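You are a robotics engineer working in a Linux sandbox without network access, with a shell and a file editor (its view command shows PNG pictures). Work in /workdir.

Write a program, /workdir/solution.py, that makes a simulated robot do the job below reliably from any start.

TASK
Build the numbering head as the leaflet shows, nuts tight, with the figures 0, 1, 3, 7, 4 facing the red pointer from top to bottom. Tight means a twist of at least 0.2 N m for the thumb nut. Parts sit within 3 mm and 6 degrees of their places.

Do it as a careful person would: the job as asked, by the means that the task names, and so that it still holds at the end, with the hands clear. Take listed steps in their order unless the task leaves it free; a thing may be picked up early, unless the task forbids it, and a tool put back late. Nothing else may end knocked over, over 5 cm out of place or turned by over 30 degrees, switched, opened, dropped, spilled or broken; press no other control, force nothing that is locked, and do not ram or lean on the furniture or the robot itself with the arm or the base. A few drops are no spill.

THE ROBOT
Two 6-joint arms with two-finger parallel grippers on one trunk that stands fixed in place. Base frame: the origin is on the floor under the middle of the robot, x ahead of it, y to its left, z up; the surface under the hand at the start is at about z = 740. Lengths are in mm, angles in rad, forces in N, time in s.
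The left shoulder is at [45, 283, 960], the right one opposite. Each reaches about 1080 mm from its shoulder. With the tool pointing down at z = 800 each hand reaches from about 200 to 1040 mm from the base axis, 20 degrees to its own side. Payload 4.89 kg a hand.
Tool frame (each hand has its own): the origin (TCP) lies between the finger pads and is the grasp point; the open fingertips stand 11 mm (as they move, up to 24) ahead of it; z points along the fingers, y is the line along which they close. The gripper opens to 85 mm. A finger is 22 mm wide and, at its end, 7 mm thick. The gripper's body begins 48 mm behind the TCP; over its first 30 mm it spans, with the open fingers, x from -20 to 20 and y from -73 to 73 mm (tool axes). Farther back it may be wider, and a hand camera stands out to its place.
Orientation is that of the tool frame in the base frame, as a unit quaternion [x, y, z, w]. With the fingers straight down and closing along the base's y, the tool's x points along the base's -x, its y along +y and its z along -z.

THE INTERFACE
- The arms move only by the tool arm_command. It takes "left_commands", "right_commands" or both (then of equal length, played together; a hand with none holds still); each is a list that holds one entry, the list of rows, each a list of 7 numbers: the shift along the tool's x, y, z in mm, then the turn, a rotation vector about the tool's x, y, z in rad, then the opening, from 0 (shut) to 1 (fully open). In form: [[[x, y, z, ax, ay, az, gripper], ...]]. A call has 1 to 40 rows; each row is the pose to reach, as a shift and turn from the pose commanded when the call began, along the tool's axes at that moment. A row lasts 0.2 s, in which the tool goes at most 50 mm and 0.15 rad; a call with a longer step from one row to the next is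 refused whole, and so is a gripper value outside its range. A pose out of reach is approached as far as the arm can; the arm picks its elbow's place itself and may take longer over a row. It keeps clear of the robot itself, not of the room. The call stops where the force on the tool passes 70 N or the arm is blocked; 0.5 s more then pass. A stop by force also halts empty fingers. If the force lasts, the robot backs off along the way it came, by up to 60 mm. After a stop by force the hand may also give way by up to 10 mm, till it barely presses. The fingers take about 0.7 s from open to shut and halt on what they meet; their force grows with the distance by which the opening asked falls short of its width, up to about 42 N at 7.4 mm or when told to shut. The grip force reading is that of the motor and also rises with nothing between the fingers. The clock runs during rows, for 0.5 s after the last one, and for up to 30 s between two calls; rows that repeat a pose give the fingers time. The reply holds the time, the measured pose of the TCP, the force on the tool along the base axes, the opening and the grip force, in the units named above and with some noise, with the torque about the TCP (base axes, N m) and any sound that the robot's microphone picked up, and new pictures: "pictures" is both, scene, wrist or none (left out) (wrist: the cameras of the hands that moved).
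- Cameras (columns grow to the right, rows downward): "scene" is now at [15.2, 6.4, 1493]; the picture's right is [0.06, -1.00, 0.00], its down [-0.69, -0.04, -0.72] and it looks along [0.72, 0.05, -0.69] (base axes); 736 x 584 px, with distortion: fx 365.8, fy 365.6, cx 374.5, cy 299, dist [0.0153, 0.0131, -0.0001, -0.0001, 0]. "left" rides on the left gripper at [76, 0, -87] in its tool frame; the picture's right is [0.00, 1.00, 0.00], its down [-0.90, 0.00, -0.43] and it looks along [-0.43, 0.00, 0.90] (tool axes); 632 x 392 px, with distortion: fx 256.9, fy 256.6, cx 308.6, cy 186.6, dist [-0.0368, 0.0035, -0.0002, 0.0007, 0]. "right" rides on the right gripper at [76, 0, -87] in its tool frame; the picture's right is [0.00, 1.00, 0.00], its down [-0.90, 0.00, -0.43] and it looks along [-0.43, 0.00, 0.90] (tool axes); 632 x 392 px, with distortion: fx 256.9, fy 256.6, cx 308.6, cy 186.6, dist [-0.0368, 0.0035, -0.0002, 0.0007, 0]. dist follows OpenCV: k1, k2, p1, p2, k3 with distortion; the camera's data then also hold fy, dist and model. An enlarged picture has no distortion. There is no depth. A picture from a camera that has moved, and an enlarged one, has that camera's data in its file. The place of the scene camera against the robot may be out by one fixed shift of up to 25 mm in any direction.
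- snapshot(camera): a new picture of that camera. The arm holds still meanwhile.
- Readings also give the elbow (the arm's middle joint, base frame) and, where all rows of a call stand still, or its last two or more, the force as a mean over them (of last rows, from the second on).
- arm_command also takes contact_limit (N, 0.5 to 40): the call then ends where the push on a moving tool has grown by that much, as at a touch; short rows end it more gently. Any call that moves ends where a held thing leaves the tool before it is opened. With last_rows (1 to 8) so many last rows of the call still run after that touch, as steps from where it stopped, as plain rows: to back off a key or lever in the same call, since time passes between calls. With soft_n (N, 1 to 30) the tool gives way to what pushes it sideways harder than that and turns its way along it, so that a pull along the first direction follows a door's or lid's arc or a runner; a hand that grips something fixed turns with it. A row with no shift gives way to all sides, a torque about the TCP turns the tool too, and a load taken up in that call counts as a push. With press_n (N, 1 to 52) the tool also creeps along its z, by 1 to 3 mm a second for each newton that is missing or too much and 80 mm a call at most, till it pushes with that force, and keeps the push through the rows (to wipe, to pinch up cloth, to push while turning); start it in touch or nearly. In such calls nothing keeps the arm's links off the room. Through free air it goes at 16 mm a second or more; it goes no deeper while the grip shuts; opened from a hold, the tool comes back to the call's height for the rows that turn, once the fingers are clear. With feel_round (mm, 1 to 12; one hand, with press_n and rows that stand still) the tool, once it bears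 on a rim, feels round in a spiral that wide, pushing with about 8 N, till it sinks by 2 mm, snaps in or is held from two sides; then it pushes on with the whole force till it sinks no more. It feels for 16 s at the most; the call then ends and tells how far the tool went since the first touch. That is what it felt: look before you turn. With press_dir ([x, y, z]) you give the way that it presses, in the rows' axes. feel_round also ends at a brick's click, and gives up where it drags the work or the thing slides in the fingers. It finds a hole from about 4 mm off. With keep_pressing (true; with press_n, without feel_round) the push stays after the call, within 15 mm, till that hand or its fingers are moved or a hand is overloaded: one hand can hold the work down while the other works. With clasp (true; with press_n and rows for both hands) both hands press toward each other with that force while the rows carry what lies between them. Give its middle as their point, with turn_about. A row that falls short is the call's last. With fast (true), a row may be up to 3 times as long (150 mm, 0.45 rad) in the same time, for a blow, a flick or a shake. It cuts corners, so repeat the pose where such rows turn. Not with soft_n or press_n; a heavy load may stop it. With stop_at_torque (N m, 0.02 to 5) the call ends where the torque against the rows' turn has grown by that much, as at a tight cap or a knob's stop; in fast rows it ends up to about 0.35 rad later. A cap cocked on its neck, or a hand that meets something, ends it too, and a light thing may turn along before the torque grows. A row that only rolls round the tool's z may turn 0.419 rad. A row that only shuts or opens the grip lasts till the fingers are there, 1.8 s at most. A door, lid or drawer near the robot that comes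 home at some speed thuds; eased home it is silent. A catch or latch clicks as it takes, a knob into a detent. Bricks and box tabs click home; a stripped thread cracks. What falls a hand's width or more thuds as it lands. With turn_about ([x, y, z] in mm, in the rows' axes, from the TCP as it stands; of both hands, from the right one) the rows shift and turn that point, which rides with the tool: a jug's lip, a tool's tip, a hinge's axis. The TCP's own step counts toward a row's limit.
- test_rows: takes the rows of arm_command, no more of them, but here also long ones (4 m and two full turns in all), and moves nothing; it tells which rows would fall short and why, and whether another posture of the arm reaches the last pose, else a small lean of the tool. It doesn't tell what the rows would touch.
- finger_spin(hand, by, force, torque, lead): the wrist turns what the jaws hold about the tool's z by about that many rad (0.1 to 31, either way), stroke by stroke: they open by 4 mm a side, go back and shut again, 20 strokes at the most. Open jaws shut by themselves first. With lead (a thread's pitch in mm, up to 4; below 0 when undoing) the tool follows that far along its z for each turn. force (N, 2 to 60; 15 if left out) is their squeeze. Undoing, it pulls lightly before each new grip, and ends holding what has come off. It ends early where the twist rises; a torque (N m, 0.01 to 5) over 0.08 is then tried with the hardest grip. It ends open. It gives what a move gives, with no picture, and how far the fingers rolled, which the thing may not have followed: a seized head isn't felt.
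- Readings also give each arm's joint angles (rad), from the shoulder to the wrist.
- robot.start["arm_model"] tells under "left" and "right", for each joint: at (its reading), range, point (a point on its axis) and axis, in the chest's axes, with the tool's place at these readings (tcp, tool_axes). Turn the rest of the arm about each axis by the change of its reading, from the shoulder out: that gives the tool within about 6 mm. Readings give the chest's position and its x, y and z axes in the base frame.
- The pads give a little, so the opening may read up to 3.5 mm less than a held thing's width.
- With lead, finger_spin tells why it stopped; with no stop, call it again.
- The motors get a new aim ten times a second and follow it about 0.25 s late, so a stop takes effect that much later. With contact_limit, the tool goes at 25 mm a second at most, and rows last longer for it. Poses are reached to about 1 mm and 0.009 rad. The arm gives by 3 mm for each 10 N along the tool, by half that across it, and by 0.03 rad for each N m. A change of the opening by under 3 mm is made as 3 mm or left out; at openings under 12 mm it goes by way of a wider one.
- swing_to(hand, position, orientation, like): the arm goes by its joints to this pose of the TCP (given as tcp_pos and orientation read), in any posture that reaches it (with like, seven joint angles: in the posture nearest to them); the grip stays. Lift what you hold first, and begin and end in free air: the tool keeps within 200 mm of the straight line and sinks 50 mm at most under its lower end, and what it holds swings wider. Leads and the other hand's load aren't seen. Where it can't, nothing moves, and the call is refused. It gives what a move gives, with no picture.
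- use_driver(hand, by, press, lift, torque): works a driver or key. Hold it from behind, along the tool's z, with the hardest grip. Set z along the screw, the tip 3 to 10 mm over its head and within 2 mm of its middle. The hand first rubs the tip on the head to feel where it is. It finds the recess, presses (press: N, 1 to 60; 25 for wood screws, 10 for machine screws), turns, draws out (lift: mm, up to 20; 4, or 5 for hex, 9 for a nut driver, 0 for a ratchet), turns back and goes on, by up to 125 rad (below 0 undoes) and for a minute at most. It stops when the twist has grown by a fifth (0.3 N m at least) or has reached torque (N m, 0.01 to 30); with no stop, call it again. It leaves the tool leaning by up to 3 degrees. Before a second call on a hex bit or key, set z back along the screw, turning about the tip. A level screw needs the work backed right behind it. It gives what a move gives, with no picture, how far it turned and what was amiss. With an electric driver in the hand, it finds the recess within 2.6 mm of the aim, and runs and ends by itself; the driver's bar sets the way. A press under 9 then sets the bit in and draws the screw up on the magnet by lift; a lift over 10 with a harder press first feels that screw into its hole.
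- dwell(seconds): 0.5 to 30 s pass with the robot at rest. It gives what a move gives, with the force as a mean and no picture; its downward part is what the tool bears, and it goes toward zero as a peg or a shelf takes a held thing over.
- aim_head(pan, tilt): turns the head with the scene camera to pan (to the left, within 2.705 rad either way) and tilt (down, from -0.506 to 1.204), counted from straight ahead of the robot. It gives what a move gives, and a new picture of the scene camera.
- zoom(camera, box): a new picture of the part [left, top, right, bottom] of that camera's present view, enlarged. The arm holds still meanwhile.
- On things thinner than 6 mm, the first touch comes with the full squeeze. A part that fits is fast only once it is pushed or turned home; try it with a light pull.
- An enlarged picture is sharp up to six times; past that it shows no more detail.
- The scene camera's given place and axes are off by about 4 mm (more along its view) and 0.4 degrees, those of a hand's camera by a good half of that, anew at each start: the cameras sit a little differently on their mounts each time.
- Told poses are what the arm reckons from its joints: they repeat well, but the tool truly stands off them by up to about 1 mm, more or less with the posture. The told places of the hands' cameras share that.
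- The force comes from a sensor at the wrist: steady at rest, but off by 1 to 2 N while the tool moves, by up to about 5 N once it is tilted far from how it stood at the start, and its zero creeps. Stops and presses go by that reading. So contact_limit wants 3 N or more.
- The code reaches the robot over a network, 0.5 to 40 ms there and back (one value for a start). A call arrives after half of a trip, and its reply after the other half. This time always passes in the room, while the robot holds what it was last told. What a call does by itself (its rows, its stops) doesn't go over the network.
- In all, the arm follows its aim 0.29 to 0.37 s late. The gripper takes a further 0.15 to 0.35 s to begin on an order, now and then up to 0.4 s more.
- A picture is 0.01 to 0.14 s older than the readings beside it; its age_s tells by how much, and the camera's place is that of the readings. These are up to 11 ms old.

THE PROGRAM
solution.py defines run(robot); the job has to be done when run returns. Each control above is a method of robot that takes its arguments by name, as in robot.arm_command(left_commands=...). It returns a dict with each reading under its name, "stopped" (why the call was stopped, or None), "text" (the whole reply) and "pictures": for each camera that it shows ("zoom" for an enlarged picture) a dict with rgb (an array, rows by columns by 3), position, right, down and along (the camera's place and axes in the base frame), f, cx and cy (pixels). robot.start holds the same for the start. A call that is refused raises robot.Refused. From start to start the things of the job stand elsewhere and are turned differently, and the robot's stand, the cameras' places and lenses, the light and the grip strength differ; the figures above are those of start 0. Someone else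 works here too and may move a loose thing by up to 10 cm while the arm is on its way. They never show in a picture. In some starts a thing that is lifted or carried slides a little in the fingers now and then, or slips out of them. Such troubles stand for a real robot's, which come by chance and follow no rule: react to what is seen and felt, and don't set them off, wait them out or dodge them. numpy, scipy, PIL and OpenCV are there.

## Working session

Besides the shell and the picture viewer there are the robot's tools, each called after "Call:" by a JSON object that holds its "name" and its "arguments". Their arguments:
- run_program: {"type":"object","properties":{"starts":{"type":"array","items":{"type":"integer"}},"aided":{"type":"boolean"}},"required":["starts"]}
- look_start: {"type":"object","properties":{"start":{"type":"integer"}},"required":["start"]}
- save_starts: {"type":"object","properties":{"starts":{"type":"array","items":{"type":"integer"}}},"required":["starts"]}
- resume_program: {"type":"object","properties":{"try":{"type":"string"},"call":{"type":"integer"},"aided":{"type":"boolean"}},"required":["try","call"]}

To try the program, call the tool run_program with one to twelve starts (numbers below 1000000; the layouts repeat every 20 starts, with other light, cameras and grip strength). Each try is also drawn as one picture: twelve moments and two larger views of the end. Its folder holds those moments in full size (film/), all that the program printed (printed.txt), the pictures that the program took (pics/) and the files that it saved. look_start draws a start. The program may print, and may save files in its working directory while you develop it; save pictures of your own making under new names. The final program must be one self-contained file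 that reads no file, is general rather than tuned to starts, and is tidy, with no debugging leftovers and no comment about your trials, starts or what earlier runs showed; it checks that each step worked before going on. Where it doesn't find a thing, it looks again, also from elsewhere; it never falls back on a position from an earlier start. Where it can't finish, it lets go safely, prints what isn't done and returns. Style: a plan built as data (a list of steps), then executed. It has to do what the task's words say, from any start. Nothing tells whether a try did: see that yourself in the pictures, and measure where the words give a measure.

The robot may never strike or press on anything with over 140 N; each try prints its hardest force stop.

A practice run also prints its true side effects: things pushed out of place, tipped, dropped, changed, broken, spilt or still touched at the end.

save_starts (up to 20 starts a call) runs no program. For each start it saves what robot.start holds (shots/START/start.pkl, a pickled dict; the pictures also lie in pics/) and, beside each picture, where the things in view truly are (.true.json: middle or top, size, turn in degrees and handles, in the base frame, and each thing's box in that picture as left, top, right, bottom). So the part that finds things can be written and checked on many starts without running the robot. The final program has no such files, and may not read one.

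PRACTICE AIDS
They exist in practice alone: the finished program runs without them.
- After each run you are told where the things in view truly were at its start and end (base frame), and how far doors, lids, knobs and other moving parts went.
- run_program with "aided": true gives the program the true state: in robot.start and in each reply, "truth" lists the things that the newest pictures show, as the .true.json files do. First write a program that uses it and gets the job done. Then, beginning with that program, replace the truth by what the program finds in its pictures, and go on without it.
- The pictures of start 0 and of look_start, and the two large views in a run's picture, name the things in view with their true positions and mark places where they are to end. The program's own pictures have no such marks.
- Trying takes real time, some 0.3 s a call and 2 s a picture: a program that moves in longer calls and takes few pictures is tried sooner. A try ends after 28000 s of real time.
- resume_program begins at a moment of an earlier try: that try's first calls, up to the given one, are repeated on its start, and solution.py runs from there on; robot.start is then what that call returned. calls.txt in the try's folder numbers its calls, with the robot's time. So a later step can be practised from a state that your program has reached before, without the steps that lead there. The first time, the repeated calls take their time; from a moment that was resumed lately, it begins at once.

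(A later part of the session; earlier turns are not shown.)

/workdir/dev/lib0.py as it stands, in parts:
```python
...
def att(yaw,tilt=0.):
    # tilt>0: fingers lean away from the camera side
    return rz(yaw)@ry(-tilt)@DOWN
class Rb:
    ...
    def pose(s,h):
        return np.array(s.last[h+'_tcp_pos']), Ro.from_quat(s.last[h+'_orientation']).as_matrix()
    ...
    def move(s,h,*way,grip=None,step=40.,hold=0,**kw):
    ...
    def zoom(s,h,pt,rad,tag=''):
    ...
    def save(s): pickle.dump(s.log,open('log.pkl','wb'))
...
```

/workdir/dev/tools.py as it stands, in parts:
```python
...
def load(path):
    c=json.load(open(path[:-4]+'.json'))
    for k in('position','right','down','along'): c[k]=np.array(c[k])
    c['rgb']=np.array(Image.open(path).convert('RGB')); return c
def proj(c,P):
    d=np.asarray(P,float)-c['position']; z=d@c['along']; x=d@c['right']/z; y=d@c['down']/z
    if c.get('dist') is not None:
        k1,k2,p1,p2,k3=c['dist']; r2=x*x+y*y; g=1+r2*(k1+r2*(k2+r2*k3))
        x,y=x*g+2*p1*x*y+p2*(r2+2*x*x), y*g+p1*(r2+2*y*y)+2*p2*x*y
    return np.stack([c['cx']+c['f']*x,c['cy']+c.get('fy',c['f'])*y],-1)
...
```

Call:
{"name": "run_program", "arguments": {"starts": [1,2,3,4,5,6], "aided": true}}

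```text
start 1: the program ran to its end; ended at 98 s after 40 calls; force stops 0; side effects: none; picture: runs/008_start1/film.png
truly, at the start (base frame, mm): numbering head base middle [850.0, -42.0, 805.0], turned -100.0 degrees; spacer ring middle [717.0, -270.0, 758.0], turned -91.0 degrees; figure disc middle [844.0, 90.0, 746.0], turned -28.0 degrees; spacer ring middle [777.0, -271.0, 758.0], turned -91.0 degrees; figure disc middle [727.0, 260.0, 746.0], turned 82.0 degrees; spacer ring middle [837.0, -272.0, 758.0], turned -91.0 degrees; figure disc middle [901.0, 213.0, 746.0], turned 34.0 degrees; spacer ring middle [897.0, -273.0, 758.0], turned -91.0 degrees; figure disc middle [879.0, 300.0, 746.0], turned -143.0 degrees; spacer ring middle [957.0, -274.0, 758.0], turned -91.0 degrees; figure disc middle [844.0, 411.0, 746.0], turned 117.0 degrees; distance sleeve middle [921.0, -158.0, 795.0], turned -96.0 degrees; top cheek middle [819.0, -153.0, 744.0], turned 96.0 degrees; thumb nut middle [1038.0, -416.0, 747.0], turned -56.0 degrees; thumb nut middle [1026.0, -294.0, 747.0], turned -4.0 degrees
truly, at the end (base frame, mm): numbering head base middle [850.0, -42.0, 805.0], turned -100.0 degrees; spacer ring middle [717.0, -269.0, 758.0], turned -91.0 degrees; figure disc middle [844.0, 90.0, 746.0], turned -28.0 degrees; spacer ring middle [777.0, -270.0, 758.0], turned -91.0 degrees; figure disc middle [726.0, 260.0, 746.0], turned 82.0 degrees; spacer ring middle [837.0, -272.0, 758.0], turned -91.0 degrees; figure disc middle [901.0, 213.0, 746.0], turned 34.0 degrees; spacer ring middle [897.0, -273.0, 758.0], turned -91.0 degrees; figure disc middle [879.0, 300.0, 746.0], turned -143.0 degrees; spacer ring middle [957.0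, -274.0, 758.0], turned -91.0 degrees; figure disc middle [804.0, 455.0, 746.0], turned 126.0 degrees; distance sleeve middle [921.0, -158.0, 795.0], turned -96.0 degrees; top cheek middle [819.0, -153.0, 744.0], turned 96.0 degrees; thumb nut middle [1038.0, -416.0, 747.0], turned -56.0 degrees; thumb nut middle [1026.0, -294.0, 747.0], turned -4.0 degrees; spacer board middle [837.0, -272.0, 748.0], turned -91.0 degrees
figure disc lift t 64.0 rel [ -38.5   41.9 -163.1] [805.0, 453.0, 746.0] tilt 0 yaw 124.0 117.0 open 0.0 0.0 []
figure disc carry t 69.9 rel [ -39.1   42.6 -164.2] [805.0, 453.0, 746.0] tilt 0 yaw 124.0 117.0 open 0.0 0.0 []
done 5

start 2: the program ran to its end; ended at 116 s after 48 calls; force stops 0; side effects: none; picture: runs/008_start2/film.png
truly, at the start (base frame, mm): numbering head base middle [823.0, -78.0, 805.0], turned -30.0 degrees; spacer ring middle [686.0, -350.0, 758.0], turned -85.0 degrees; figure disc middle [781.0, 153.0, 746.0], turned -11.0 degrees; spacer ring middle [745.0, -344.0, 758.0], turned -85.0 degrees; figure disc middle [736.0, 231.0, 746.0], turned -178.0 degrees; spacer ring middle [805.0, -338.0, 758.0], turned -85.0 degrees; figure disc middle [662.0, -16.0, 746.0], turned -122.0 degrees; spacer ring middle [865.0, -333.0, 758.0], turned -85.0 degrees; figure disc middle [922.0, 231.0, 746.0], turned 163.0 degrees; spacer ring middle [925.0, -327.0, 758.0], turned -85.0 degrees; figure disc middle [811.0, 336.0, 746.0], turned -50.0 degrees; distance sleeve middle [865.0, -220.0, 795.0], turned -99.0 degrees; top cheek middle [659.0, -125.0, 744.0], turned 29.0 degrees; thumb nut middle [785.0, -214.0, 747.0], turned 47.0 degrees; thumb nut middle [782.0, -504.0, 747.0], turned 35.0 degrees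; spacer board middle [805.0, -338.0, 748.0], turned -85.0 degrees
truly, at the end (base frame, mm): numbering head base middle [823.0, -78.0, 805.0], turned -30.0 degrees; spacer ring middle [686.0, -351.0, 758.0], turned -85.0 degrees; figure disc middle [781.0, 153.0, 746.0], turned -11.0 degrees; spacer ring middle [745.0, -344.0, 758.0], turned -85.0 degrees; figure disc middle [736.0, 230.0, 746.0], turned -178.0 degrees; spacer ring middle [805.0, -338.0, 758.0], turned -85.0 degrees; figure disc middle [663.0, -16.0, 746.0], turned -122.0 degrees; spacer ring middle [865.0, -333.0, 758.0], turned -85.0 degrees; figure disc middle [922.0, 231.0, 746.0], turned 163.0 degrees; spacer ring middle [925.0, -327.0, 758.0], turned -85.0 degrees; figure disc middle [810.0, 336.0, 746.0], turned -50.0 degrees; distance sleeve middle [865.0, -220.0, 795.0], turned -99.0 degrees; top cheek middle [659.0, -125.0, 744.0], turned 29.0 degrees; thumb nut middle [785.0, -214.0, 747.0], turned 47.0 degrees; thumb nut middle [781.0, -503.0, 747.0], turned 36.0 degrees; spacer board middle [805.0, -338.0, 748.0], turned -85.0 degrees
done 6

start 3: the program ran to its end; ended at 119 s after 48 calls; force stops 0; side effects: none; picture: runs/008_start3/film.png
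truly, at the start (base frame, mm): numbering head base middle [900.0, 110.0, 805.0], turned 93.0 degrees; spacer ring middle [776.0, -177.0, 758.0], turned -112.0 degrees; figure disc middle [856.0, -49.0, 746.0], turned -83.0 degrees; spacer ring middle [832.0, -199.0, 758.0], turned -112.0 degrees; figure disc middle [831.0, 489.0, 746.0], turned 41.0 degrees; spacer ring middle [887.0, -221.0, 758.0], turned -112.0 degrees; figure disc middle [855.0, 243.0, 746.0], turned 35.0 degrees; spacer ring middle [943.0, -244.0, 758.0], turned -112.0 degrees; figure disc middle [868.0, 378.0, 746.0], turned 100.0 degrees; spacer ring middle [999.0, -266.0, 758.0], turned -112.0 degrees; figure disc middle [984.0, 448.0, 746.0], turned -87.0 degrees; distance sleeve middle [949.0, -85.0, 795.0], turned -98.0 degrees; top cheek middle [717.0, 88.0, 744.0], turned -151.0 degrees; thumb nut middle [828.0, -359.0, 747.0], turned -147.0 degrees; thumb nut middle [764.0, -102.0, 747.0], turned -109.0 degrees
truly, at the end (base frame, mm): numbering head base middle [900.0, 110.0, 805.0], turned 93.0 degrees; spacer ring middle [775.0, -176.0, 758.0], turned -112.0 degrees; figure disc middle [856.0, -49.0, 746.0], turned -83.0 degrees; spacer ring middle [832.0, -198.0, 758.0], turned -112.0 degrees; figure disc middle [830.0, 490.0, 746.0], turned 41.0 degrees; spacer ring middle [887.0, -221.0, 758.0], turned -112.0 degrees; figure disc middle [855.0, 244.0, 746.0], turned 35.0 degrees; spacer ring middle [943.0, -244.0, 758.0], turned -112.0 degrees; figure disc middle [868.0, 379.0, 746.0], turned 100.0 degrees; spacer ring middle [999.0, -266.0, 758.0], turned -112.0 degrees; figure disc middle [984.0, 448.0, 746.0], turned -87.0 degrees; distance sleeve middle [949.0, -85.0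, 795.0], turned -98.0 degrees; top cheek middle [717.0, 88.0, 744.0], turned -151.0 degrees; thumb nut middle [828.0, -358.0, 747.0], turned -146.0 degrees; thumb nut middle [764.0, -102.0, 747.0], turned -109.0 degrees; spacer board middle [887.0, -221.0, 748.0], turned -112.0 degrees
done 6

start 4: the program ran to its end; ended at 113 s after 48 calls; force stops 0; side effects: none; picture: runs/008_start4/film.png
truly, at the start (base frame, mm): numbering head base middle [790.0, -7.0, 805.0], turned 110.0 degrees; spacer ring middle [787.0, -244.0, 758.0], turned -89.0 degrees; figure disc middle [747.0, 494.0, 746.0], turned -117.0 degrees; spacer ring middle [847.0, -243.0, 758.0], turned -89.0 degrees; figure disc middle [761.0, 338.0, 746.0], turned -179.0 degrees; spacer ring middle [907.0, -242.0, 758.0], turned -89.0 degrees; figure disc middle [718.0, 219.0, 746.0], turned -121.0 degrees; spacer ring middle [967.0, -242.0, 758.0], turned -89.0 degrees; figure disc middle [892.0, 511.0, 746.0], turned -24.0 degrees; spacer ring middle [1027.0, -241.0, 758.0], turned -89.0 degrees; figure disc middle [805.0, 262.0, 746.0], turned -135.0 degrees; distance sleeve middle [813.0, -142.0, 795.0], turned -75.0 degrees; top cheek middle [938.0, -335.0, 744.0], turned -62.0 degrees; thumb nut middle [915.0, -117.0, 747.0], turned -91.0 degrees; thumb nut middle [805.0, -342.0, 747.0], turned -10.0 degrees
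truly, at the end (base frame, mm): numbering head base middle [790.0, -7.0, 805.0], turned 110.0 degrees; spacer ring middle [787.0, -244.0, 758.0], turned -89.0 degrees; figure disc middle [746.0, 494.0, 746.0], turned -117.0 degrees; spacer ring middle [848.0, -243.0, 758.0], turned -89.0 degrees; figure disc middle [761.0, 338.0, 746.0], turned -179.0 degrees; spacer ring middle [907.0, -242.0, 758.0], turned -89.0 degrees; figure disc middle [719.0, 219.0, 746.0], turned -121.0 degrees; spacer ring middle [967.0, -242.0, 758.0], turned -89.0 degrees; figure disc middle [892.0, 511.0, 746.0], turned -24.0 degrees; spacer ring middle [1027.0, -241.0, 758.0], turned -89.0 degrees; figure disc middle [805.0, 262.0, 746.0], turned -135.0 degrees; distance sleeve middle [813.0, -142.0, 795.0], turned -75.0 degrees; top cheek middle [938.0, -335.0, 744.0], turned -62.0 degrees; thumb nut middle [915.0, -117.0, 747.0], turned -91.0 degrees; thumb nut middle [804.0, -341.0, 747.0], turned -11.0 degrees; peg stand middle [813.0, -142.0, 755.0], turned -75.0 degrees
done 6

start 5: the program ran to its end; ended at 119 s after 48 calls; force stops 0; side effects: none; picture: runs/008_start5/film.png
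truly, at the start (base frame, mm): numbering head base middle [748.0, -114.0, 805.0], turned 4.0 degrees; spacer ring middle [687.0, -371.0, 758.0], turned -83.0 degrees; figure disc middle [873.0, -101.0, 746.0], turned -17.0 degrees; spacer ring middle [747.0, -364.0, 758.0], turned -83.0 degrees; figure disc middle [879.0, -8.0, 746.0], turned -95.0 degrees; spacer ring middle [807.0, -358.0, 758.0], turned -83.0 degrees; figure disc middle [808.0, 69.0, 746.0], turned -65.0 degrees; spacer ring middle [866.0, -351.0, 758.0], turned -83.0 degrees; figure disc middle [881.0, 208.0, 746.0], turned -77.0 degrees; spacer ring middle [926.0, -344.0, 758.0], turned -83.0 degrees; figure disc middle [740.0, 242.0, 746.0], turned -46.0 degrees; distance sleeve middle [828.0, -260.0, 795.0], turned -99.0 degrees; top cheek middle [692.0, -242.0, 744.0], turned 143.0 degrees; thumb nut middle [870.0, -528.0, 747.0], turned -100.0 degrees; thumb nut middle [1018.0, -323.0, 747.0], turned -125.0 degrees
truly, at the end (base frame, mm): numbering head base middle [748.0, -114.0, 805.0], turned 4.0 degrees; spacer ring middle [686.0, -371.0, 758.0], turned -84.0 degrees; figure disc middle [873.0, -101.0, 746.0], turned -17.0 degrees; spacer ring middle [746.0, -364.0, 758.0], turned -83.0 degrees; figure disc middle [879.0, -8.0, 746.0], turned -95.0 degrees; spacer ring middle [807.0, -358.0, 758.0], turned -83.0 degrees; figure disc middle [807.0, 69.0, 746.0], turned -65.0 degrees; spacer ring middle [866.0, -351.0, 758.0], turned -83.0 degrees; figure disc middle [881.0, 208.0, 746.0], turned -77.0 degrees; spacer ring middle [926.0, -344.0, 758.0], turned -83.0 degrees; figure disc middle [740.0, 242.0, 746.0], turned -46.0 degrees; distance sleeve middle [828.0, -260.0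, 795.0], turned -99.0 degrees; top cheek middle [692.0, -242.0, 744.0], turned 143.0 degrees; thumb nut middle [1018.0, -323.0, 747.0], turned -125.0 degrees; spacer board middle [807.0, -358.0, 748.0], turned -83.0 degrees; peg stand middle [828.0, -260.0, 755.0], turned -99.0 degrees
done 6

start 6: the program ran to its end; ended at 110 s after 48 calls; force stops 0; side effects: none; picture: runs/008_start6/film.png
truly, at the start (base frame, mm): numbering head base middle [760.0, -130.0, 805.0], turned 99.0 degrees; spacer ring middle [698.0, -271.0, 758.0], turned -89.0 degrees; figure disc middle [869.0, 34.0, 746.0], turned -90.0 degrees; spacer ring middle [758.0, -270.0, 758.0], turned -89.0 degrees; figure disc middle [785.0, 143.0, 746.0], turned -56.0 degrees; spacer ring middle [818.0, -270.0, 758.0], turned -89.0 degrees; figure disc middle [864.0, 282.0, 746.0], turned 116.0 degrees; spacer ring middle [878.0, -269.0, 758.0], turned -89.0 degrees; figure disc middle [711.0, 313.0, 746.0], turned -112.0 degrees; spacer ring middle [938.0, -268.0, 758.0], turned -89.0 degrees; figure disc middle [1016.0, 323.0, 746.0], turned -51.0 degrees; distance sleeve middle [878.0, -101.0, 795.0], turned -94.0 degrees; top cheek middle [769.0, 7.0, 744.0], turned -99.0 degrees; thumb nut middle [640.0, -340.0, 747.0], turned 74.0 degrees; thumb nut middle [801.0, -372.0, 747.0], turned 91.0 degrees; spacer board middle [818.0, -270.0, 748.0], turned -89.0 degrees
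truly, at the end (base frame, mm): numbering head base middle [760.0, -130.0, 805.0], turned 99.0 degrees; spacer ring middle [699.0, -269.0, 758.0], turned -123.0 degrees; figure disc middle [869.0, 34.0, 746.0], turned -90.0 degrees; spacer ring middle [759.0, -270.0, 758.0], turned -90.0 degrees; figure disc middle [785.0, 143.0, 746.0], turned -56.0 degrees; spacer ring middle [818.0, -270.0, 758.0], turned -89.0 degrees; figure disc middle [863.0, 282.0, 746.0], turned 116.0 degrees; spacer ring middle [878.0, -269.0, 758.0], turned -89.0 degrees; figure disc middle [711.0, 314.0, 746.0], turned -112.0 degrees; spacer ring middle [938.0, -268.0, 758.0], turned -89.0 degrees; figure disc middle [1016.0, 323.0, 746.0], turned -51.0 degrees; distance sleeve middle [878.0, -101.0, 795.0], turned -94.0 degrees; top cheek middle [769.0, 7.0, 744.0], turned -99.0 degrees; thumb nut middle [638.0, -340.0, 747.0], turned 66.0 degrees; thumb nut middle [801.0, -372.0, 747.0], turned 91.0 degrees; spacer board middle [818.0, -270.0, 748.0], turned -89.0 degrees
  stopped: stopped in row 4 (right hand): the held thing left the tool; the commanded pose is now the measured one
spacer ring lift t 6.9 rel [   1.2    1.1 -151.4] [699.0, -270.0, 758.0] tilt 0 yaw -123.0 -89.0 open 26.0 0.0 ['stopped in row 4 (right hand): the held thing left the tool; the commanded pose is now the measured one']
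spacer ring carry t 11.2 rel [   1.7    0.9 -151.7] [699.0, -270.0, 758.0] tilt 0 yaw -123.0 -89.0 open 26.0 0.0 []
done 6
```

```bash
cd /workdir
cat > /tmp/m.py <<'EOF'
import sys; sys.path.insert(0,'/workdir/dev')
from tools import *
np.set_printoptions(precision=2)
L=pickle.load(open('/workdir/runs/003_start0/log.pkl','rb'))
print(L[0]['zr'].keys())
for e in L:
    h=e['hand']
    if h=='scene': continue
    r=e['read']; c=e['pic']
    R=Ro.from_quat(r[h+'_orientation']).as_matrix(); p=np.array(r[h+'_tcp_pos'])
    C=np.stack([c['right'],c['down'],c['along']],1)
    print(h,e['tag'][:8],p,R.T@(c['position']-p),(R.T@C)[:,2].round(4)*1000,(R.T@C)[:,0].round(4)*1000)
T=[t for e in L for t in e['read'].get('truth',[]) if t['name'] in('leaflet','peg stand')]
print(T[:2])
EOF
python3 /tmp/m.py; grep -l leaflet shots/*/pics/*.true.json | head -3; cat runs/003_start0/calls.txt | head -8
```

```text
dict_keys(['stopped', 'text', '2.13 times; it has an f, cx and cy of its own', 'truth'])
right posts [ 748.3 -119.8  905. ] [ 76.4   0.6 -86.4] [-430.7   -1.6  902.5] [  -1.7 1000.     1. ]
right base [ 748.3 -119.8  905. ] [ 76.4   0.6 -86.4] [-430.7   -1.6  902.5] [  -1.7 1000.     0.9]
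right posts [ 748.3 -120.1  905.1] [ 76.02   0.79 -86.66] [-430.2   -2.   902.7] [  -0.6 1000.1    1.9]
right base [ 748.3 -120.1  905.1] [ 76.02   0.79 -86.66] [-430.2   -2.1  902.7] [  -0.6 1000.1    1.9]
right posts [ 747.8 -120.1  905.1] [ 75.09   0.65 -86.71] [-429.2   -0.5  903.2] [  0.1 999.9   0.7]
right base [ 747.8 -120.1  905.1] [ 75.09   0.65 -86.71] [-429.2   -0.6  903.2] [  0.  999.9   0.7]
right posts [ 747.7 -120.1  904.8] [ 76.42  -0.02 -86.74] [-430.7   -1.9  902.5] [  -1.3 1000.     1.4]
right base [ 747.7 -120.1  904.8] [ 76.42  -0.02 -86.74] [-430.6   -1.8  902.5] [  -1.2 1000.1    1.4]
right posts [ 747.9 -120.1  905. ] [ 75.99  -0.79 -86.71] [-431.2    0.7  902.3] [  -1.3 1000.    -1.4]
right base [ 747.9 -120.1  905. ] [ 75.99  -0.79 -86.71] [-431.2    0.7  902.3] [  -1.3 1000.    -1.4]
right spacer r [ 818.2 -249.4  790.2] [ 76.33   0.3  -86.95] [-430.8   -0.9  902.5] [  -1.6 1000.     0.2]
right thumb nu [ 653.7 -321.1  785.4] [ 76.43   0.2  -86.75] [-430.6   -1.   902.6] [  -1.6 1000.     0.3]
right top chee [640.1 103.6 789.9] [ 76.5    0.25 -86.8 ] [-430.7   -0.6  902.5] [  -0.3 1000.     0.6]
right distance [862.5 -25.8 873.6] [ 76.22   0.35 -86.54] [-431.7   -1.5  902. ] [  -0.5 1000.     1.5]
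left disc [658.5 210.9 800.4] [ 76.05   0.23 -86.5 ] [-430.2   -1.9  902.7] [  -1.9 1000.     1.2]
left disc [772.5 164.1 800. ] [ 75.95   0.42 -86.5 ] [-429.7   -1.8  902.9] [  -1.7 1000.     1.1]
[{'name': 'peg stand', 'centre': [863.0, -26.0, 755.0], 'size': [50.0, 50.0, 30.0], 'yaw': -98.0, 'tilt': 0, 'foot_top_z': [740.0, 770.0]}, {'name': 'peg stand', 'centre': [863.0, -26.0, 755.0], 'size': [50.0, 50.0, 30.0], 'yaw': -98.0, 'tilt': 0, 'foot_top_z': [740.0, 770.0]}]
1 1.5 s arm_command
2 3.9 s arm_command
3 4.0 s zoom
4 4.0 s zoom
5 6.4 s arm_command
6 6.5 s zoom
7 6.5 s zoom
8 8.9 s arm_command
```

```bash
cd /workdir
cat > dev/p1_head.py <<'EOF'
"""Builds the numbering head: five rings and figure discs, sleeve, cheek, two nuts.

Things are first found with the head camera, then measured with a hand camera by
fitting their known outlines to the picture.  A tool pose is [x, y, z, yaw, tilt]:
yaw turns about the vertical, tilt about the line along which the fingers close.
Lengths are in mm, angles in rad.
"""
from dataclasses import dataclass, field

import cv2
import numpy as np
from scipy.spatial.transform import Rotation

EOF
cat > dev/p2_geom.py <<'EOF'
# ---------------------------------------------------------------- geometry

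UP = np.array([0.0, 0.0, 1.0])
norm = np.linalg.norm


class Trouble(Exception):
    """A step did not go as planned; the table has to be looked at again."""


def unit(vector):
    return vector / norm(vector, axis=-1, keepdims=True)


def wrap(angle):
    return (angle + np.pi) % (2 * np.pi) - np.pi


def heading(angle):
    return np.array([np.cos(angle), np.sin(angle), 0.0])


def bearing(vector):
    return np.arctan2(vector[1], vector[0])


def turn(rotation_vector):
    return cv2.Rodrigues(np.asarray(rotation_vector, float))[0]


def tool_axes(pose):
    """The tool's axes as columns; with tilt > 0 the fingers lean away from the camera."""
    ahead = heading(pose[3])
    along = np.sin(pose[4]) * ahead - np.cos(pose[4]) * UP
    across = -np.cos(pose[4]) * ahead - np.sin(pose[4]) * UP
    return np.column_stack([across, heading(pose[3] + np.pi / 2), along])


def shifted(pose, shift):
    return np.concatenate([pose[:3] + shift, pose[3:]])


EOF
cat > dev/e6.py <<'EOF'
def run(robot):
    b=Rb(robot)
    b.move('left',([580,400,1160],att(0))); b.move('right',([580,-400,1160],att(0)),hold=1)
    r=robot.aim_head(pan=0,tilt=0.7); c=r['pictures']['scene']; out=[c]; truth=[r['truth']]
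    for y0,y1 in((-750,-200),(-280,280),(200,780)):
        P=np.array([[x,y,z] for x,z in((560,740),(1180,740),(1000,900)) for y in(y0,y1)],float)-c['position']
        u=c['cx']+c['f']*(P@c['right'])/(P@c['along']); v=c['cy']+c['f']*(P@c['down'])/(P@c['along'])
        r=robot.zoom(camera='scene',box=[int(max(0,u.min())),int(v.min()),int(min(736,u.max())),int(v.max())]); out.append(r['pictures']['zoom']); truth.append(r['truth'])
    pickle.dump((out,truth),open('survey.pkl','wb'))
EOF
cat dev/lib0.py dev/e6.py > solution.py
```

```text
(no output)
```

Call:
{"name": "run_program", "arguments": {"starts": [5,6,7,14,15,18,3], "aided": true}}

```text
start 5: the program ran to its end; ended at 6 s after 6 calls; force stops 0; side effects: none; picture: runs/009_start5/film.png
truly, at the start (base frame, mm): numbering head base middle [748.0, -114.0, 805.0], turned 4.0 degrees; spacer ring middle [687.0, -371.0, 758.0], turned -83.0 degrees; figure disc middle [873.0, -101.0, 746.0], turned -17.0 degrees; spacer ring middle [747.0, -364.0, 758.0], turned -83.0 degrees; figure disc middle [879.0, -8.0, 746.0], turned -95.0 degrees; spacer ring middle [807.0, -358.0, 758.0], turned -83.0 degrees; figure disc middle [808.0, 69.0, 746.0], turned -65.0 degrees; spacer ring middle [866.0, -351.0, 758.0], turned -83.0 degrees; figure disc middle [881.0, 208.0, 746.0], turned -77.0 degrees; spacer ring middle [926.0, -344.0, 758.0], turned -83.0 degrees; figure disc middle [740.0, 242.0, 746.0], turned -46.0 degrees; distance sleeve middle [828.0, -260.0, 795.0], turned -99.0 degrees; top cheek middle [692.0, -242.0, 744.0], turned 143.0 degrees; thumb nut middle [870.0, -528.0, 747.0], turned -100.0 degrees; thumb nut middle [1018.0, -323.0, 747.0], turned -125.0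 degrees
truly, at the end (base frame, mm): numbering head base middle [748.0, -114.0, 805.0], turned 4.0 degrees; spacer ring middle [687.0, -371.0, 758.0], turned -83.0 degrees; figure disc middle [873.0, -101.0, 746.0], turned -17.0 degrees; spacer ring middle [747.0, -364.0, 758.0], turned -83.0 degrees; figure disc middle [879.0, -8.0, 746.0], turned -95.0 degrees; spacer ring middle [807.0, -358.0, 758.0], turned -83.0 degrees; figure disc middle [808.0, 69.0, 746.0], turned -65.0 degrees; spacer ring middle [866.0, -351.0, 758.0], turned -83.0 degrees; figure disc middle [881.0, 208.0, 746.0], turned -77.0 degrees; spacer ring middle [926.0, -344.0, 758.0], turned -83.0 degrees; figure disc middle [740.0, 242.0, 746.0], turned -46.0 degrees; distance sleeve middle [828.0, -260.0, 795.0], turned -99.0 degrees; top cheek middle [692.0, -242.0, 744.0], turned 143.0 degrees; thumb nut middle [870.0, -528.0, 747.0], turned -100.0 degrees; thumb nut middle [1018.0, -323.0, 747.0], turned -125.0 degrees

start 6: the program ran to its end; ended at 5 s after 6 calls; force stops 0; side effects: none; picture: runs/009_start6/film.png
truly, at the start (base frame, mm): numbering head base middle [760.0, -130.0, 805.0], turned 99.0 degrees; spacer ring middle [698.0, -271.0, 758.0], turned -89.0 degrees; figure disc middle [869.0, 34.0, 746.0], turned -90.0 degrees; spacer ring middle [758.0, -270.0, 758.0], turned -89.0 degrees; figure disc middle [785.0, 143.0, 746.0], turned -56.0 degrees; spacer ring middle [818.0, -270.0, 758.0], turned -89.0 degrees; figure disc middle [864.0, 282.0, 746.0], turned 116.0 degrees; spacer ring middle [878.0, -269.0, 758.0], turned -89.0 degrees; figure disc middle [711.0, 313.0, 746.0], turned -112.0 degrees; spacer ring middle [938.0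, -268.0, 758.0], turned -89.0 degrees; figure disc middle [1016.0, 323.0, 746.0], turned -51.0 degrees; distance sleeve middle [878.0, -101.0, 795.0], turned -94.0 degrees; top cheek middle [769.0, 7.0, 744.0], turned -99.0 degrees; thumb nut middle [640.0, -340.0, 747.0], turned 74.0 degrees; thumb nut middle [801.0, -372.0, 747.0], turned 91.0 degrees; spacer board middle [818.0, -270.0, 748.0], turned -89.0 degrees
truly, at the end (base frame, mm): numbering head base middle [760.0, -130.0, 805.0], turned 99.0 degrees; spacer ring middle [698.0, -271.0, 758.0], turned -89.0 degrees; figure disc middle [869.0, 34.0, 746.0], turned -90.0 degrees; spacer ring middle [758.0, -270.0, 758.0], turned -89.0 degrees; figure disc middle [785.0, 143.0, 746.0], turned -56.0 degrees; spacer ring middle [818.0, -270.0, 758.0], turned -89.0 degrees; figure disc middle [864.0, 282.0, 746.0], turned 116.0 degrees; spacer ring middle [878.0, -269.0, 758.0], turned -89.0 degrees; figure disc middle [711.0, 313.0, 746.0], turned -112.0 degrees; spacer ring middle [938.0, -268.0, 758.0], turned -89.0 degrees; figure disc middle [1016.0, 323.0, 746.0], turned -51.0 degrees; distance sleeve middle [878.0, -101.0, 795.0], turned -94.0 degrees; top cheek middle [769.0, 7.0, 744.0], turned -99.0 degrees; thumb nut middle [640.0, -340.0, 747.0], turned 74.0 degrees; thumb nut middle [801.0, -372.0, 747.0], turned 91.0 degrees

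start 7: the program ran to its end; ended at 5 s after 6 calls; force stops 0; side effects: none; picture: runs/009_start7/film.png
truly, at the start (base frame, mm): numbering head base middle [821.0, 110.0, 805.0], turned -21.0 degrees; spacer ring middle [774.0, -212.0, 758.0], turned -84.0 degrees; figure disc middle [742.0, 400.0, 746.0], turned 162.0 degrees; spacer ring middle [833.0, -206.0, 758.0], turned -84.0 degrees; figure disc middle [874.0, 404.0, 746.0], turned -93.0 degrees; spacer ring middle [893.0, -200.0, 758.0], turned -84.0 degrees; figure disc middle [812.0, 523.0, 746.0], turned -117.0 degrees; spacer ring middle [953.0, -194.0, 758.0], turned -84.0 degrees; figure disc middle [854.0, 261.0, 746.0], turned -42.0 degrees; spacer ring middle [1012.0, -188.0, 758.0], turned -84.0 degrees; figure disc middle [668.0, 149.0, 746.0], turned 152.0 degrees; distance sleeve middle [874.0, -13.0, 795.0], turned -89.0 degrees; top cheek middle [786.0, -33.0, 744.0], turned 61.0 degrees; thumb nut middle [890.0, -342.0, 747.0], turned 27.0 degrees; thumb nut middle [805.0, -122.0, 747.0], turned 5.0 degrees; spacer board middle [893.0, -200.0, 748.0], turned -84.0 degrees
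truly, at the end (base frame, mm): numbering head base middle [821.0, 110.0, 805.0], turned -21.0 degrees; spacer ring middle [774.0, -212.0, 758.0], turned -84.0 degrees; figure disc middle [742.0, 400.0, 746.0], turned 162.0 degrees; spacer ring middle [833.0, -206.0, 758.0], turned -84.0 degrees; figure disc middle [874.0, 404.0, 746.0], turned -93.0 degrees; spacer ring middle [893.0, -200.0, 758.0], turned -84.0 degrees; figure disc middle [812.0, 523.0, 746.0], turned -117.0 degrees; spacer ring middle [953.0, -194.0, 758.0], turned -84.0 degrees; figure disc middle [854.0, 261.0, 746.0], turned -42.0 degrees; spacer ring middle [1012.0, -188.0, 758.0], turned -84.0 degrees; figure disc middle [668.0, 149.0, 746.0], turned 152.0 degrees; distance sleeve middle [874.0, -13.0, 795.0], turned -89.0 degrees; top cheek middle [786.0, -33.0, 744.0], turned 61.0 degrees; thumb nut middle [890.0, -342.0, 747.0], turned 27.0 degrees; thumb nut middle [805.0, -122.0, 747.0], turned 5.0 degrees

start 14: the program ran to its end; ended at 5 s after 6 calls; force stops 0; side effects: none; picture: runs/009_start14/film.png
truly, at the start (base frame, mm): numbering head base middle [741.0, 33.0, 805.0], turned 122.0 degrees; spacer ring middle [806.0, -134.0, 758.0], turned -91.0 degrees; figure disc middle [667.0, 213.0, 746.0], turned 42.0 degrees; spacer ring middle [866.0, -135.0, 758.0], turned -91.0 degrees; figure disc middle [698.0, 296.0, 746.0], turned 29.0 degrees; spacer ring middle [926.0, -136.0, 758.0], turned -91.0 degrees; figure disc middle [864.0, 227.0, 746.0], turned -25.0 degrees; spacer ring middle [985.0, -137.0, 758.0], turned -91.0 degrees; figure disc middle [778.0, 249.0, 746.0], turned -171.0 degrees; spacer ring middle [1045.0, -138.0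, 758.0], turned -91.0 degrees; figure disc middle [685.0, 599.0, 746.0], turned -45.0 degrees; distance sleeve middle [885.0, -14.0, 795.0], turned -95.0 degrees; top cheek middle [843.0, -282.0, 744.0], turned 21.0 degrees; thumb nut middle [902.0, 64.0, 747.0], turned -23.0 degrees; thumb nut middle [599.0, -59.0, 747.0], turned 4.0 degrees
truly, at the end (base frame, mm): numbering head base middle [741.0, 33.0, 805.0], turned 122.0 degrees; spacer ring middle [806.0, -134.0, 758.0], turned -91.0 degrees; figure disc middle [667.0, 213.0, 746.0], turned 42.0 degrees; spacer ring middle [866.0, -135.0, 758.0], turned -91.0 degrees; figure disc middle [698.0, 296.0, 746.0], turned 29.0 degrees; spacer ring middle [926.0, -136.0, 758.0], turned -91.0 degrees; figure disc middle [864.0, 227.0, 746.0], turned -25.0 degrees; spacer ring middle [985.0, -137.0, 758.0], turned -91.0 degrees; figure disc middle [778.0, 249.0, 746.0], turned -171.0 degrees; spacer ring middle [1045.0, -138.0, 758.0], turned -91.0 degrees; figure disc middle [685.0, 599.0, 746.0], turned -45.0 degrees; distance sleeve middle [885.0, -14.0, 795.0], turned -95.0 degrees; top cheek middle [843.0, -282.0, 744.0], turned 21.0 degrees; thumb nut middle [902.0, 64.0, 747.0], turned -23.0 degrees; thumb nut middle [599.0, -59.0, 747.0], turned 4.0 degrees

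start 15: the program ran to its end; ended at 5 s after 6 calls; force stops 0; side effects: none; picture: runs/009_start15/film.png
truly, at the start (base frame, mm): numbering head base middle [738.0, -63.0, 805.0], turned 112.0 degrees; spacer ring middle [740.0, -344.0, 758.0], turned -96.0 degrees; figure disc middle [872.0, -30.0, 746.0], turned -158.0 degrees; spacer ring middle [800.0, -350.0, 758.0], turned -96.0 degrees; figure disc middle [744.0, 105.0, 746.0], turned -116.0 degrees; spacer ring middle [860.0, -356.0, 758.0], turned -96.0 degrees; figure disc middle [852.0, 378.0, 746.0], turned 174.0 degrees; spacer ring middle [919.0, -362.0, 758.0], turned -96.0 degrees; figure disc middle [836.0, 177.0, 746.0], turned 38.0 degrees; spacer ring middle [979.0, -368.0, 758.0], turned -96.0 degrees; figure disc middle [708.0, 229.0, 746.0], turned 168.0 degrees; distance sleeve middle [883.0, -161.0, 795.0], turned -62.0 degrees; top cheek middle [667.0, -349.0, 744.0], turned 178.0 degrees; thumb nut middle [1085.0, -389.0, 747.0], turned 30.0 degrees; thumb nut middle [786.0, -218.0, 747.0], turned -90.0 degrees; spacer board middle [860.0, -356.0, 748.0], turned -96.0 degrees
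truly, at the end (base frame, mm): numbering head base middle [738.0, -63.0, 805.0], turned 112.0 degrees; spacer ring middle [740.0, -344.0, 758.0], turned -96.0 degrees; figure disc middle [872.0, -30.0, 746.0], turned -158.0 degrees; spacer ring middle [800.0, -350.0, 758.0], turned -96.0 degrees; figure disc middle [744.0, 105.0, 746.0], turned -116.0 degrees; spacer ring middle [860.0, -356.0, 758.0], turned -96.0 degrees; figure disc middle [852.0, 378.0, 746.0], turned 174.0 degrees; spacer ring middle [919.0, -362.0, 758.0], turned -96.0 degrees; figure disc middle [836.0, 177.0, 746.0], turned 38.0 degrees; spacer ring middle [979.0, -368.0, 758.0], turned -96.0 degrees; figure disc middle [708.0, 229.0, 746.0], turned 168.0 degrees; distance sleeve middle [883.0, -161.0, 795.0], turned -62.0 degrees; top cheek middle [667.0, -349.0, 744.0], turned 178.0 degrees; thumb nut middle [1085.0, -389.0, 747.0], turned 30.0 degrees; thumb nut middle [786.0, -218.0, 747.0], turned -90.0 degrees

start 18: the program ran to its end; ended at 6 s after 6 calls; force stops 0; side effects: none; picture: runs/009_start18/film.png
truly, at the start (base frame, mm): numbering head base middle [782.0, -159.0, 805.0], turned -86.0 degrees; spacer ring middle [703.0, -295.0, 758.0], turned -91.0 degrees; figure disc middle [867.0, 142.0, 746.0], turned 47.0 degrees; spacer ring middle [763.0, -297.0, 758.0], turned -91.0 degrees; figure disc middle [893.0, -30.0, 746.0], turned -74.0 degrees; spacer ring middle [823.0, -298.0, 758.0], turned -91.0 degrees; figure disc middle [768.0, 325.0, 746.0], turned -133.0 degrees; spacer ring middle [883.0, -300.0, 758.0], turned -91.0 degrees; figure disc middle [851.0, 236.0, 746.0], turned -101.0 degrees; spacer ring middle [943.0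, -301.0, 758.0], turned -91.0 degrees; figure disc middle [1068.0, 299.0, 746.0], turned -109.0 degrees; distance sleeve middle [933.0, -196.0, 795.0], turned -78.0 degrees; top cheek middle [927.0, -127.0, 744.0], turned 104.0 degrees; thumb nut middle [911.0, -465.0, 747.0], turned 114.0 degrees; thumb nut middle [709.0, -466.0, 747.0], turned 180.0 degrees; spacer board middle [823.0, -298.0, 748.0], turned -91.0 degrees
truly, at the end (base frame, mm): numbering head base middle [782.0, -159.0, 805.0], turned -86.0 degrees; spacer ring middle [703.0, -295.0, 758.0], turned -91.0 degrees; figure disc middle [867.0, 142.0, 746.0], turned 47.0 degrees; spacer ring middle [763.0, -297.0, 758.0], turned -91.0 degrees; figure disc middle [893.0, -30.0, 746.0], turned -74.0 degrees; spacer ring middle [823.0, -298.0, 758.0], turned -91.0 degrees; figure disc middle [768.0, 325.0, 746.0], turned -133.0 degrees; spacer ring middle [883.0, -300.0, 758.0], turned -91.0 degrees; figure disc middle [851.0, 236.0, 746.0], turned -101.0 degrees; spacer ring middle [943.0, -301.0, 758.0], turned -91.0 degrees; figure disc middle [1068.0, 299.0, 746.0], turned -109.0 degrees; distance sleeve middle [933.0, -196.0, 795.0], turned -78.0 degrees; top cheek middle [927.0, -127.0, 744.0], turned 104.0 degrees; thumb nut middle [911.0, -465.0, 747.0], turned 114.0 degrees; thumb nut middle [709.0, -466.0, 747.0], turned 180.0 degrees

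start 3: the program ran to its end; ended at 5 s after 6 calls; force stops 0; side effects: none; picture: runs/009_start3/film.png
truly, at the start (base frame, mm): numbering head base middle [900.0, 110.0, 805.0], turned 93.0 degrees; spacer ring middle [776.0, -177.0, 758.0], turned -112.0 degrees; figure disc middle [856.0, -49.0, 746.0], turned -83.0 degrees; spacer ring middle [832.0, -199.0, 758.0], turned -112.0 degrees; figure disc middle [831.0, 489.0, 746.0], turned 41.0 degrees; spacer ring middle [887.0, -221.0, 758.0], turned -112.0 degrees; figure disc middle [855.0, 243.0, 746.0], turned 35.0 degrees; spacer ring middle [943.0, -244.0, 758.0], turned -112.0 degrees; figure disc middle [868.0, 378.0, 746.0], turned 100.0 degrees; spacer ring middle [999.0, -266.0, 758.0], turned -112.0 degrees; figure disc middle [984.0, 448.0, 746.0], turned -87.0 degrees; distance sleeve middle [949.0, -85.0, 795.0], turned -98.0 degrees; top cheek middle [717.0, 88.0, 744.0], turned -151.0 degrees; thumb nut middle [828.0, -359.0, 747.0], turned -147.0 degrees; thumb nut middle [764.0, -102.0, 747.0], turned -109.0 degrees
truly, at the end (base frame, mm): numbering head base middle [900.0, 110.0, 805.0], turned 93.0 degrees; spacer ring middle [776.0, -177.0, 758.0], turned -112.0 degrees; figure disc middle [856.0, -49.0, 746.0], turned -83.0 degrees; spacer ring middle [832.0, -199.0, 758.0], turned -112.0 degrees; figure disc middle [831.0, 489.0, 746.0], turned 41.0 degrees; spacer ring middle [887.0, -221.0, 758.0], turned -112.0 degrees; figure disc middle [855.0, 243.0, 746.0], turned 35.0 degrees; spacer ring middle [943.0, -244.0, 758.0], turned -112.0 degrees; figure disc middle [868.0, 378.0, 746.0], turned 100.0 degrees; spacer ring middle [999.0, -266.0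, 758.0], turned -112.0 degrees; figure disc middle [984.0, 448.0, 746.0], turned -87.0 degrees; distance sleeve middle [949.0, -85.0, 795.0], turned -98.0 degrees; top cheek middle [717.0, 88.0, 744.0], turned -151.0 degrees; thumb nut middle [828.0, -359.0, 747.0], turned -147.0 degrees; thumb nut middle [764.0, -102.0, 747.0], turned -109.0 degrees
```

```bash
cd /workdir
cat > /tmp/m.py <<'EOF'
import sys; sys.path.insert(0,'/workdir/dev')
from tools import *
rows=[]
for s in (5,14,15,18):
    pics,truth=pickle.load(open(f'/workdir/runs/009_start{s}/survey.pkl','rb'))
    print(s,[round(p['f']) for p in pics],[t for T in truth for t in T if t['name'] in('leaflet',)][:1])
    ims=[]
    for c,(y0,y1) in zip(pics[1:][::-1],((240,780),(-240,240),(-750,-240))):
        X,Y=np.meshgrid(np.arange(1300,520,-2.),np.arange(y1,y0,-2.),indexing='ij')
        uv=proj(c,np.stack([X,Y,0*X+750],-1)).astype(np.float32)
        ims.append(cv2.remap(c['rgb'],uv[...,0],uv[...,1],cv2.INTER_LINEAR))
    im=np.hstack(ims)
    for T in truth:
        for t in T:
            cv2.drawMarker(im,(int((780-t['centre'][1])/2),int((1300-t['centre'][0])/2)),(255,0,255),cv2.MARKER_CROSS,4)
    rows.append(im)
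Image.fromarray(np.vstack([np.hstack(rows[:2]),np.hstack(rows[2:])])).save('/tmp/a.png')
import glob
for f in glob.glob('/workdir/runs/00[3678]*/pics/*.true.json')[:1]: print(f)
L=pickle.load(open('/workdir/runs/003_start0/log.pkl','rb'))
print([t for e in L for t in e['read'].get('truth',[])+e['zr']['truth'] if t['name'] in('leaflet',)][:1])
EOF
python3 /tmp/m.py
```

```text
5 [341, 1094, 1187, 1047] []
14 [292, 1093, 1187, 1049] []
15 [314, 1095, 1186, 1044] []
18 [300, 1093, 1190, 1050] []
[]
```

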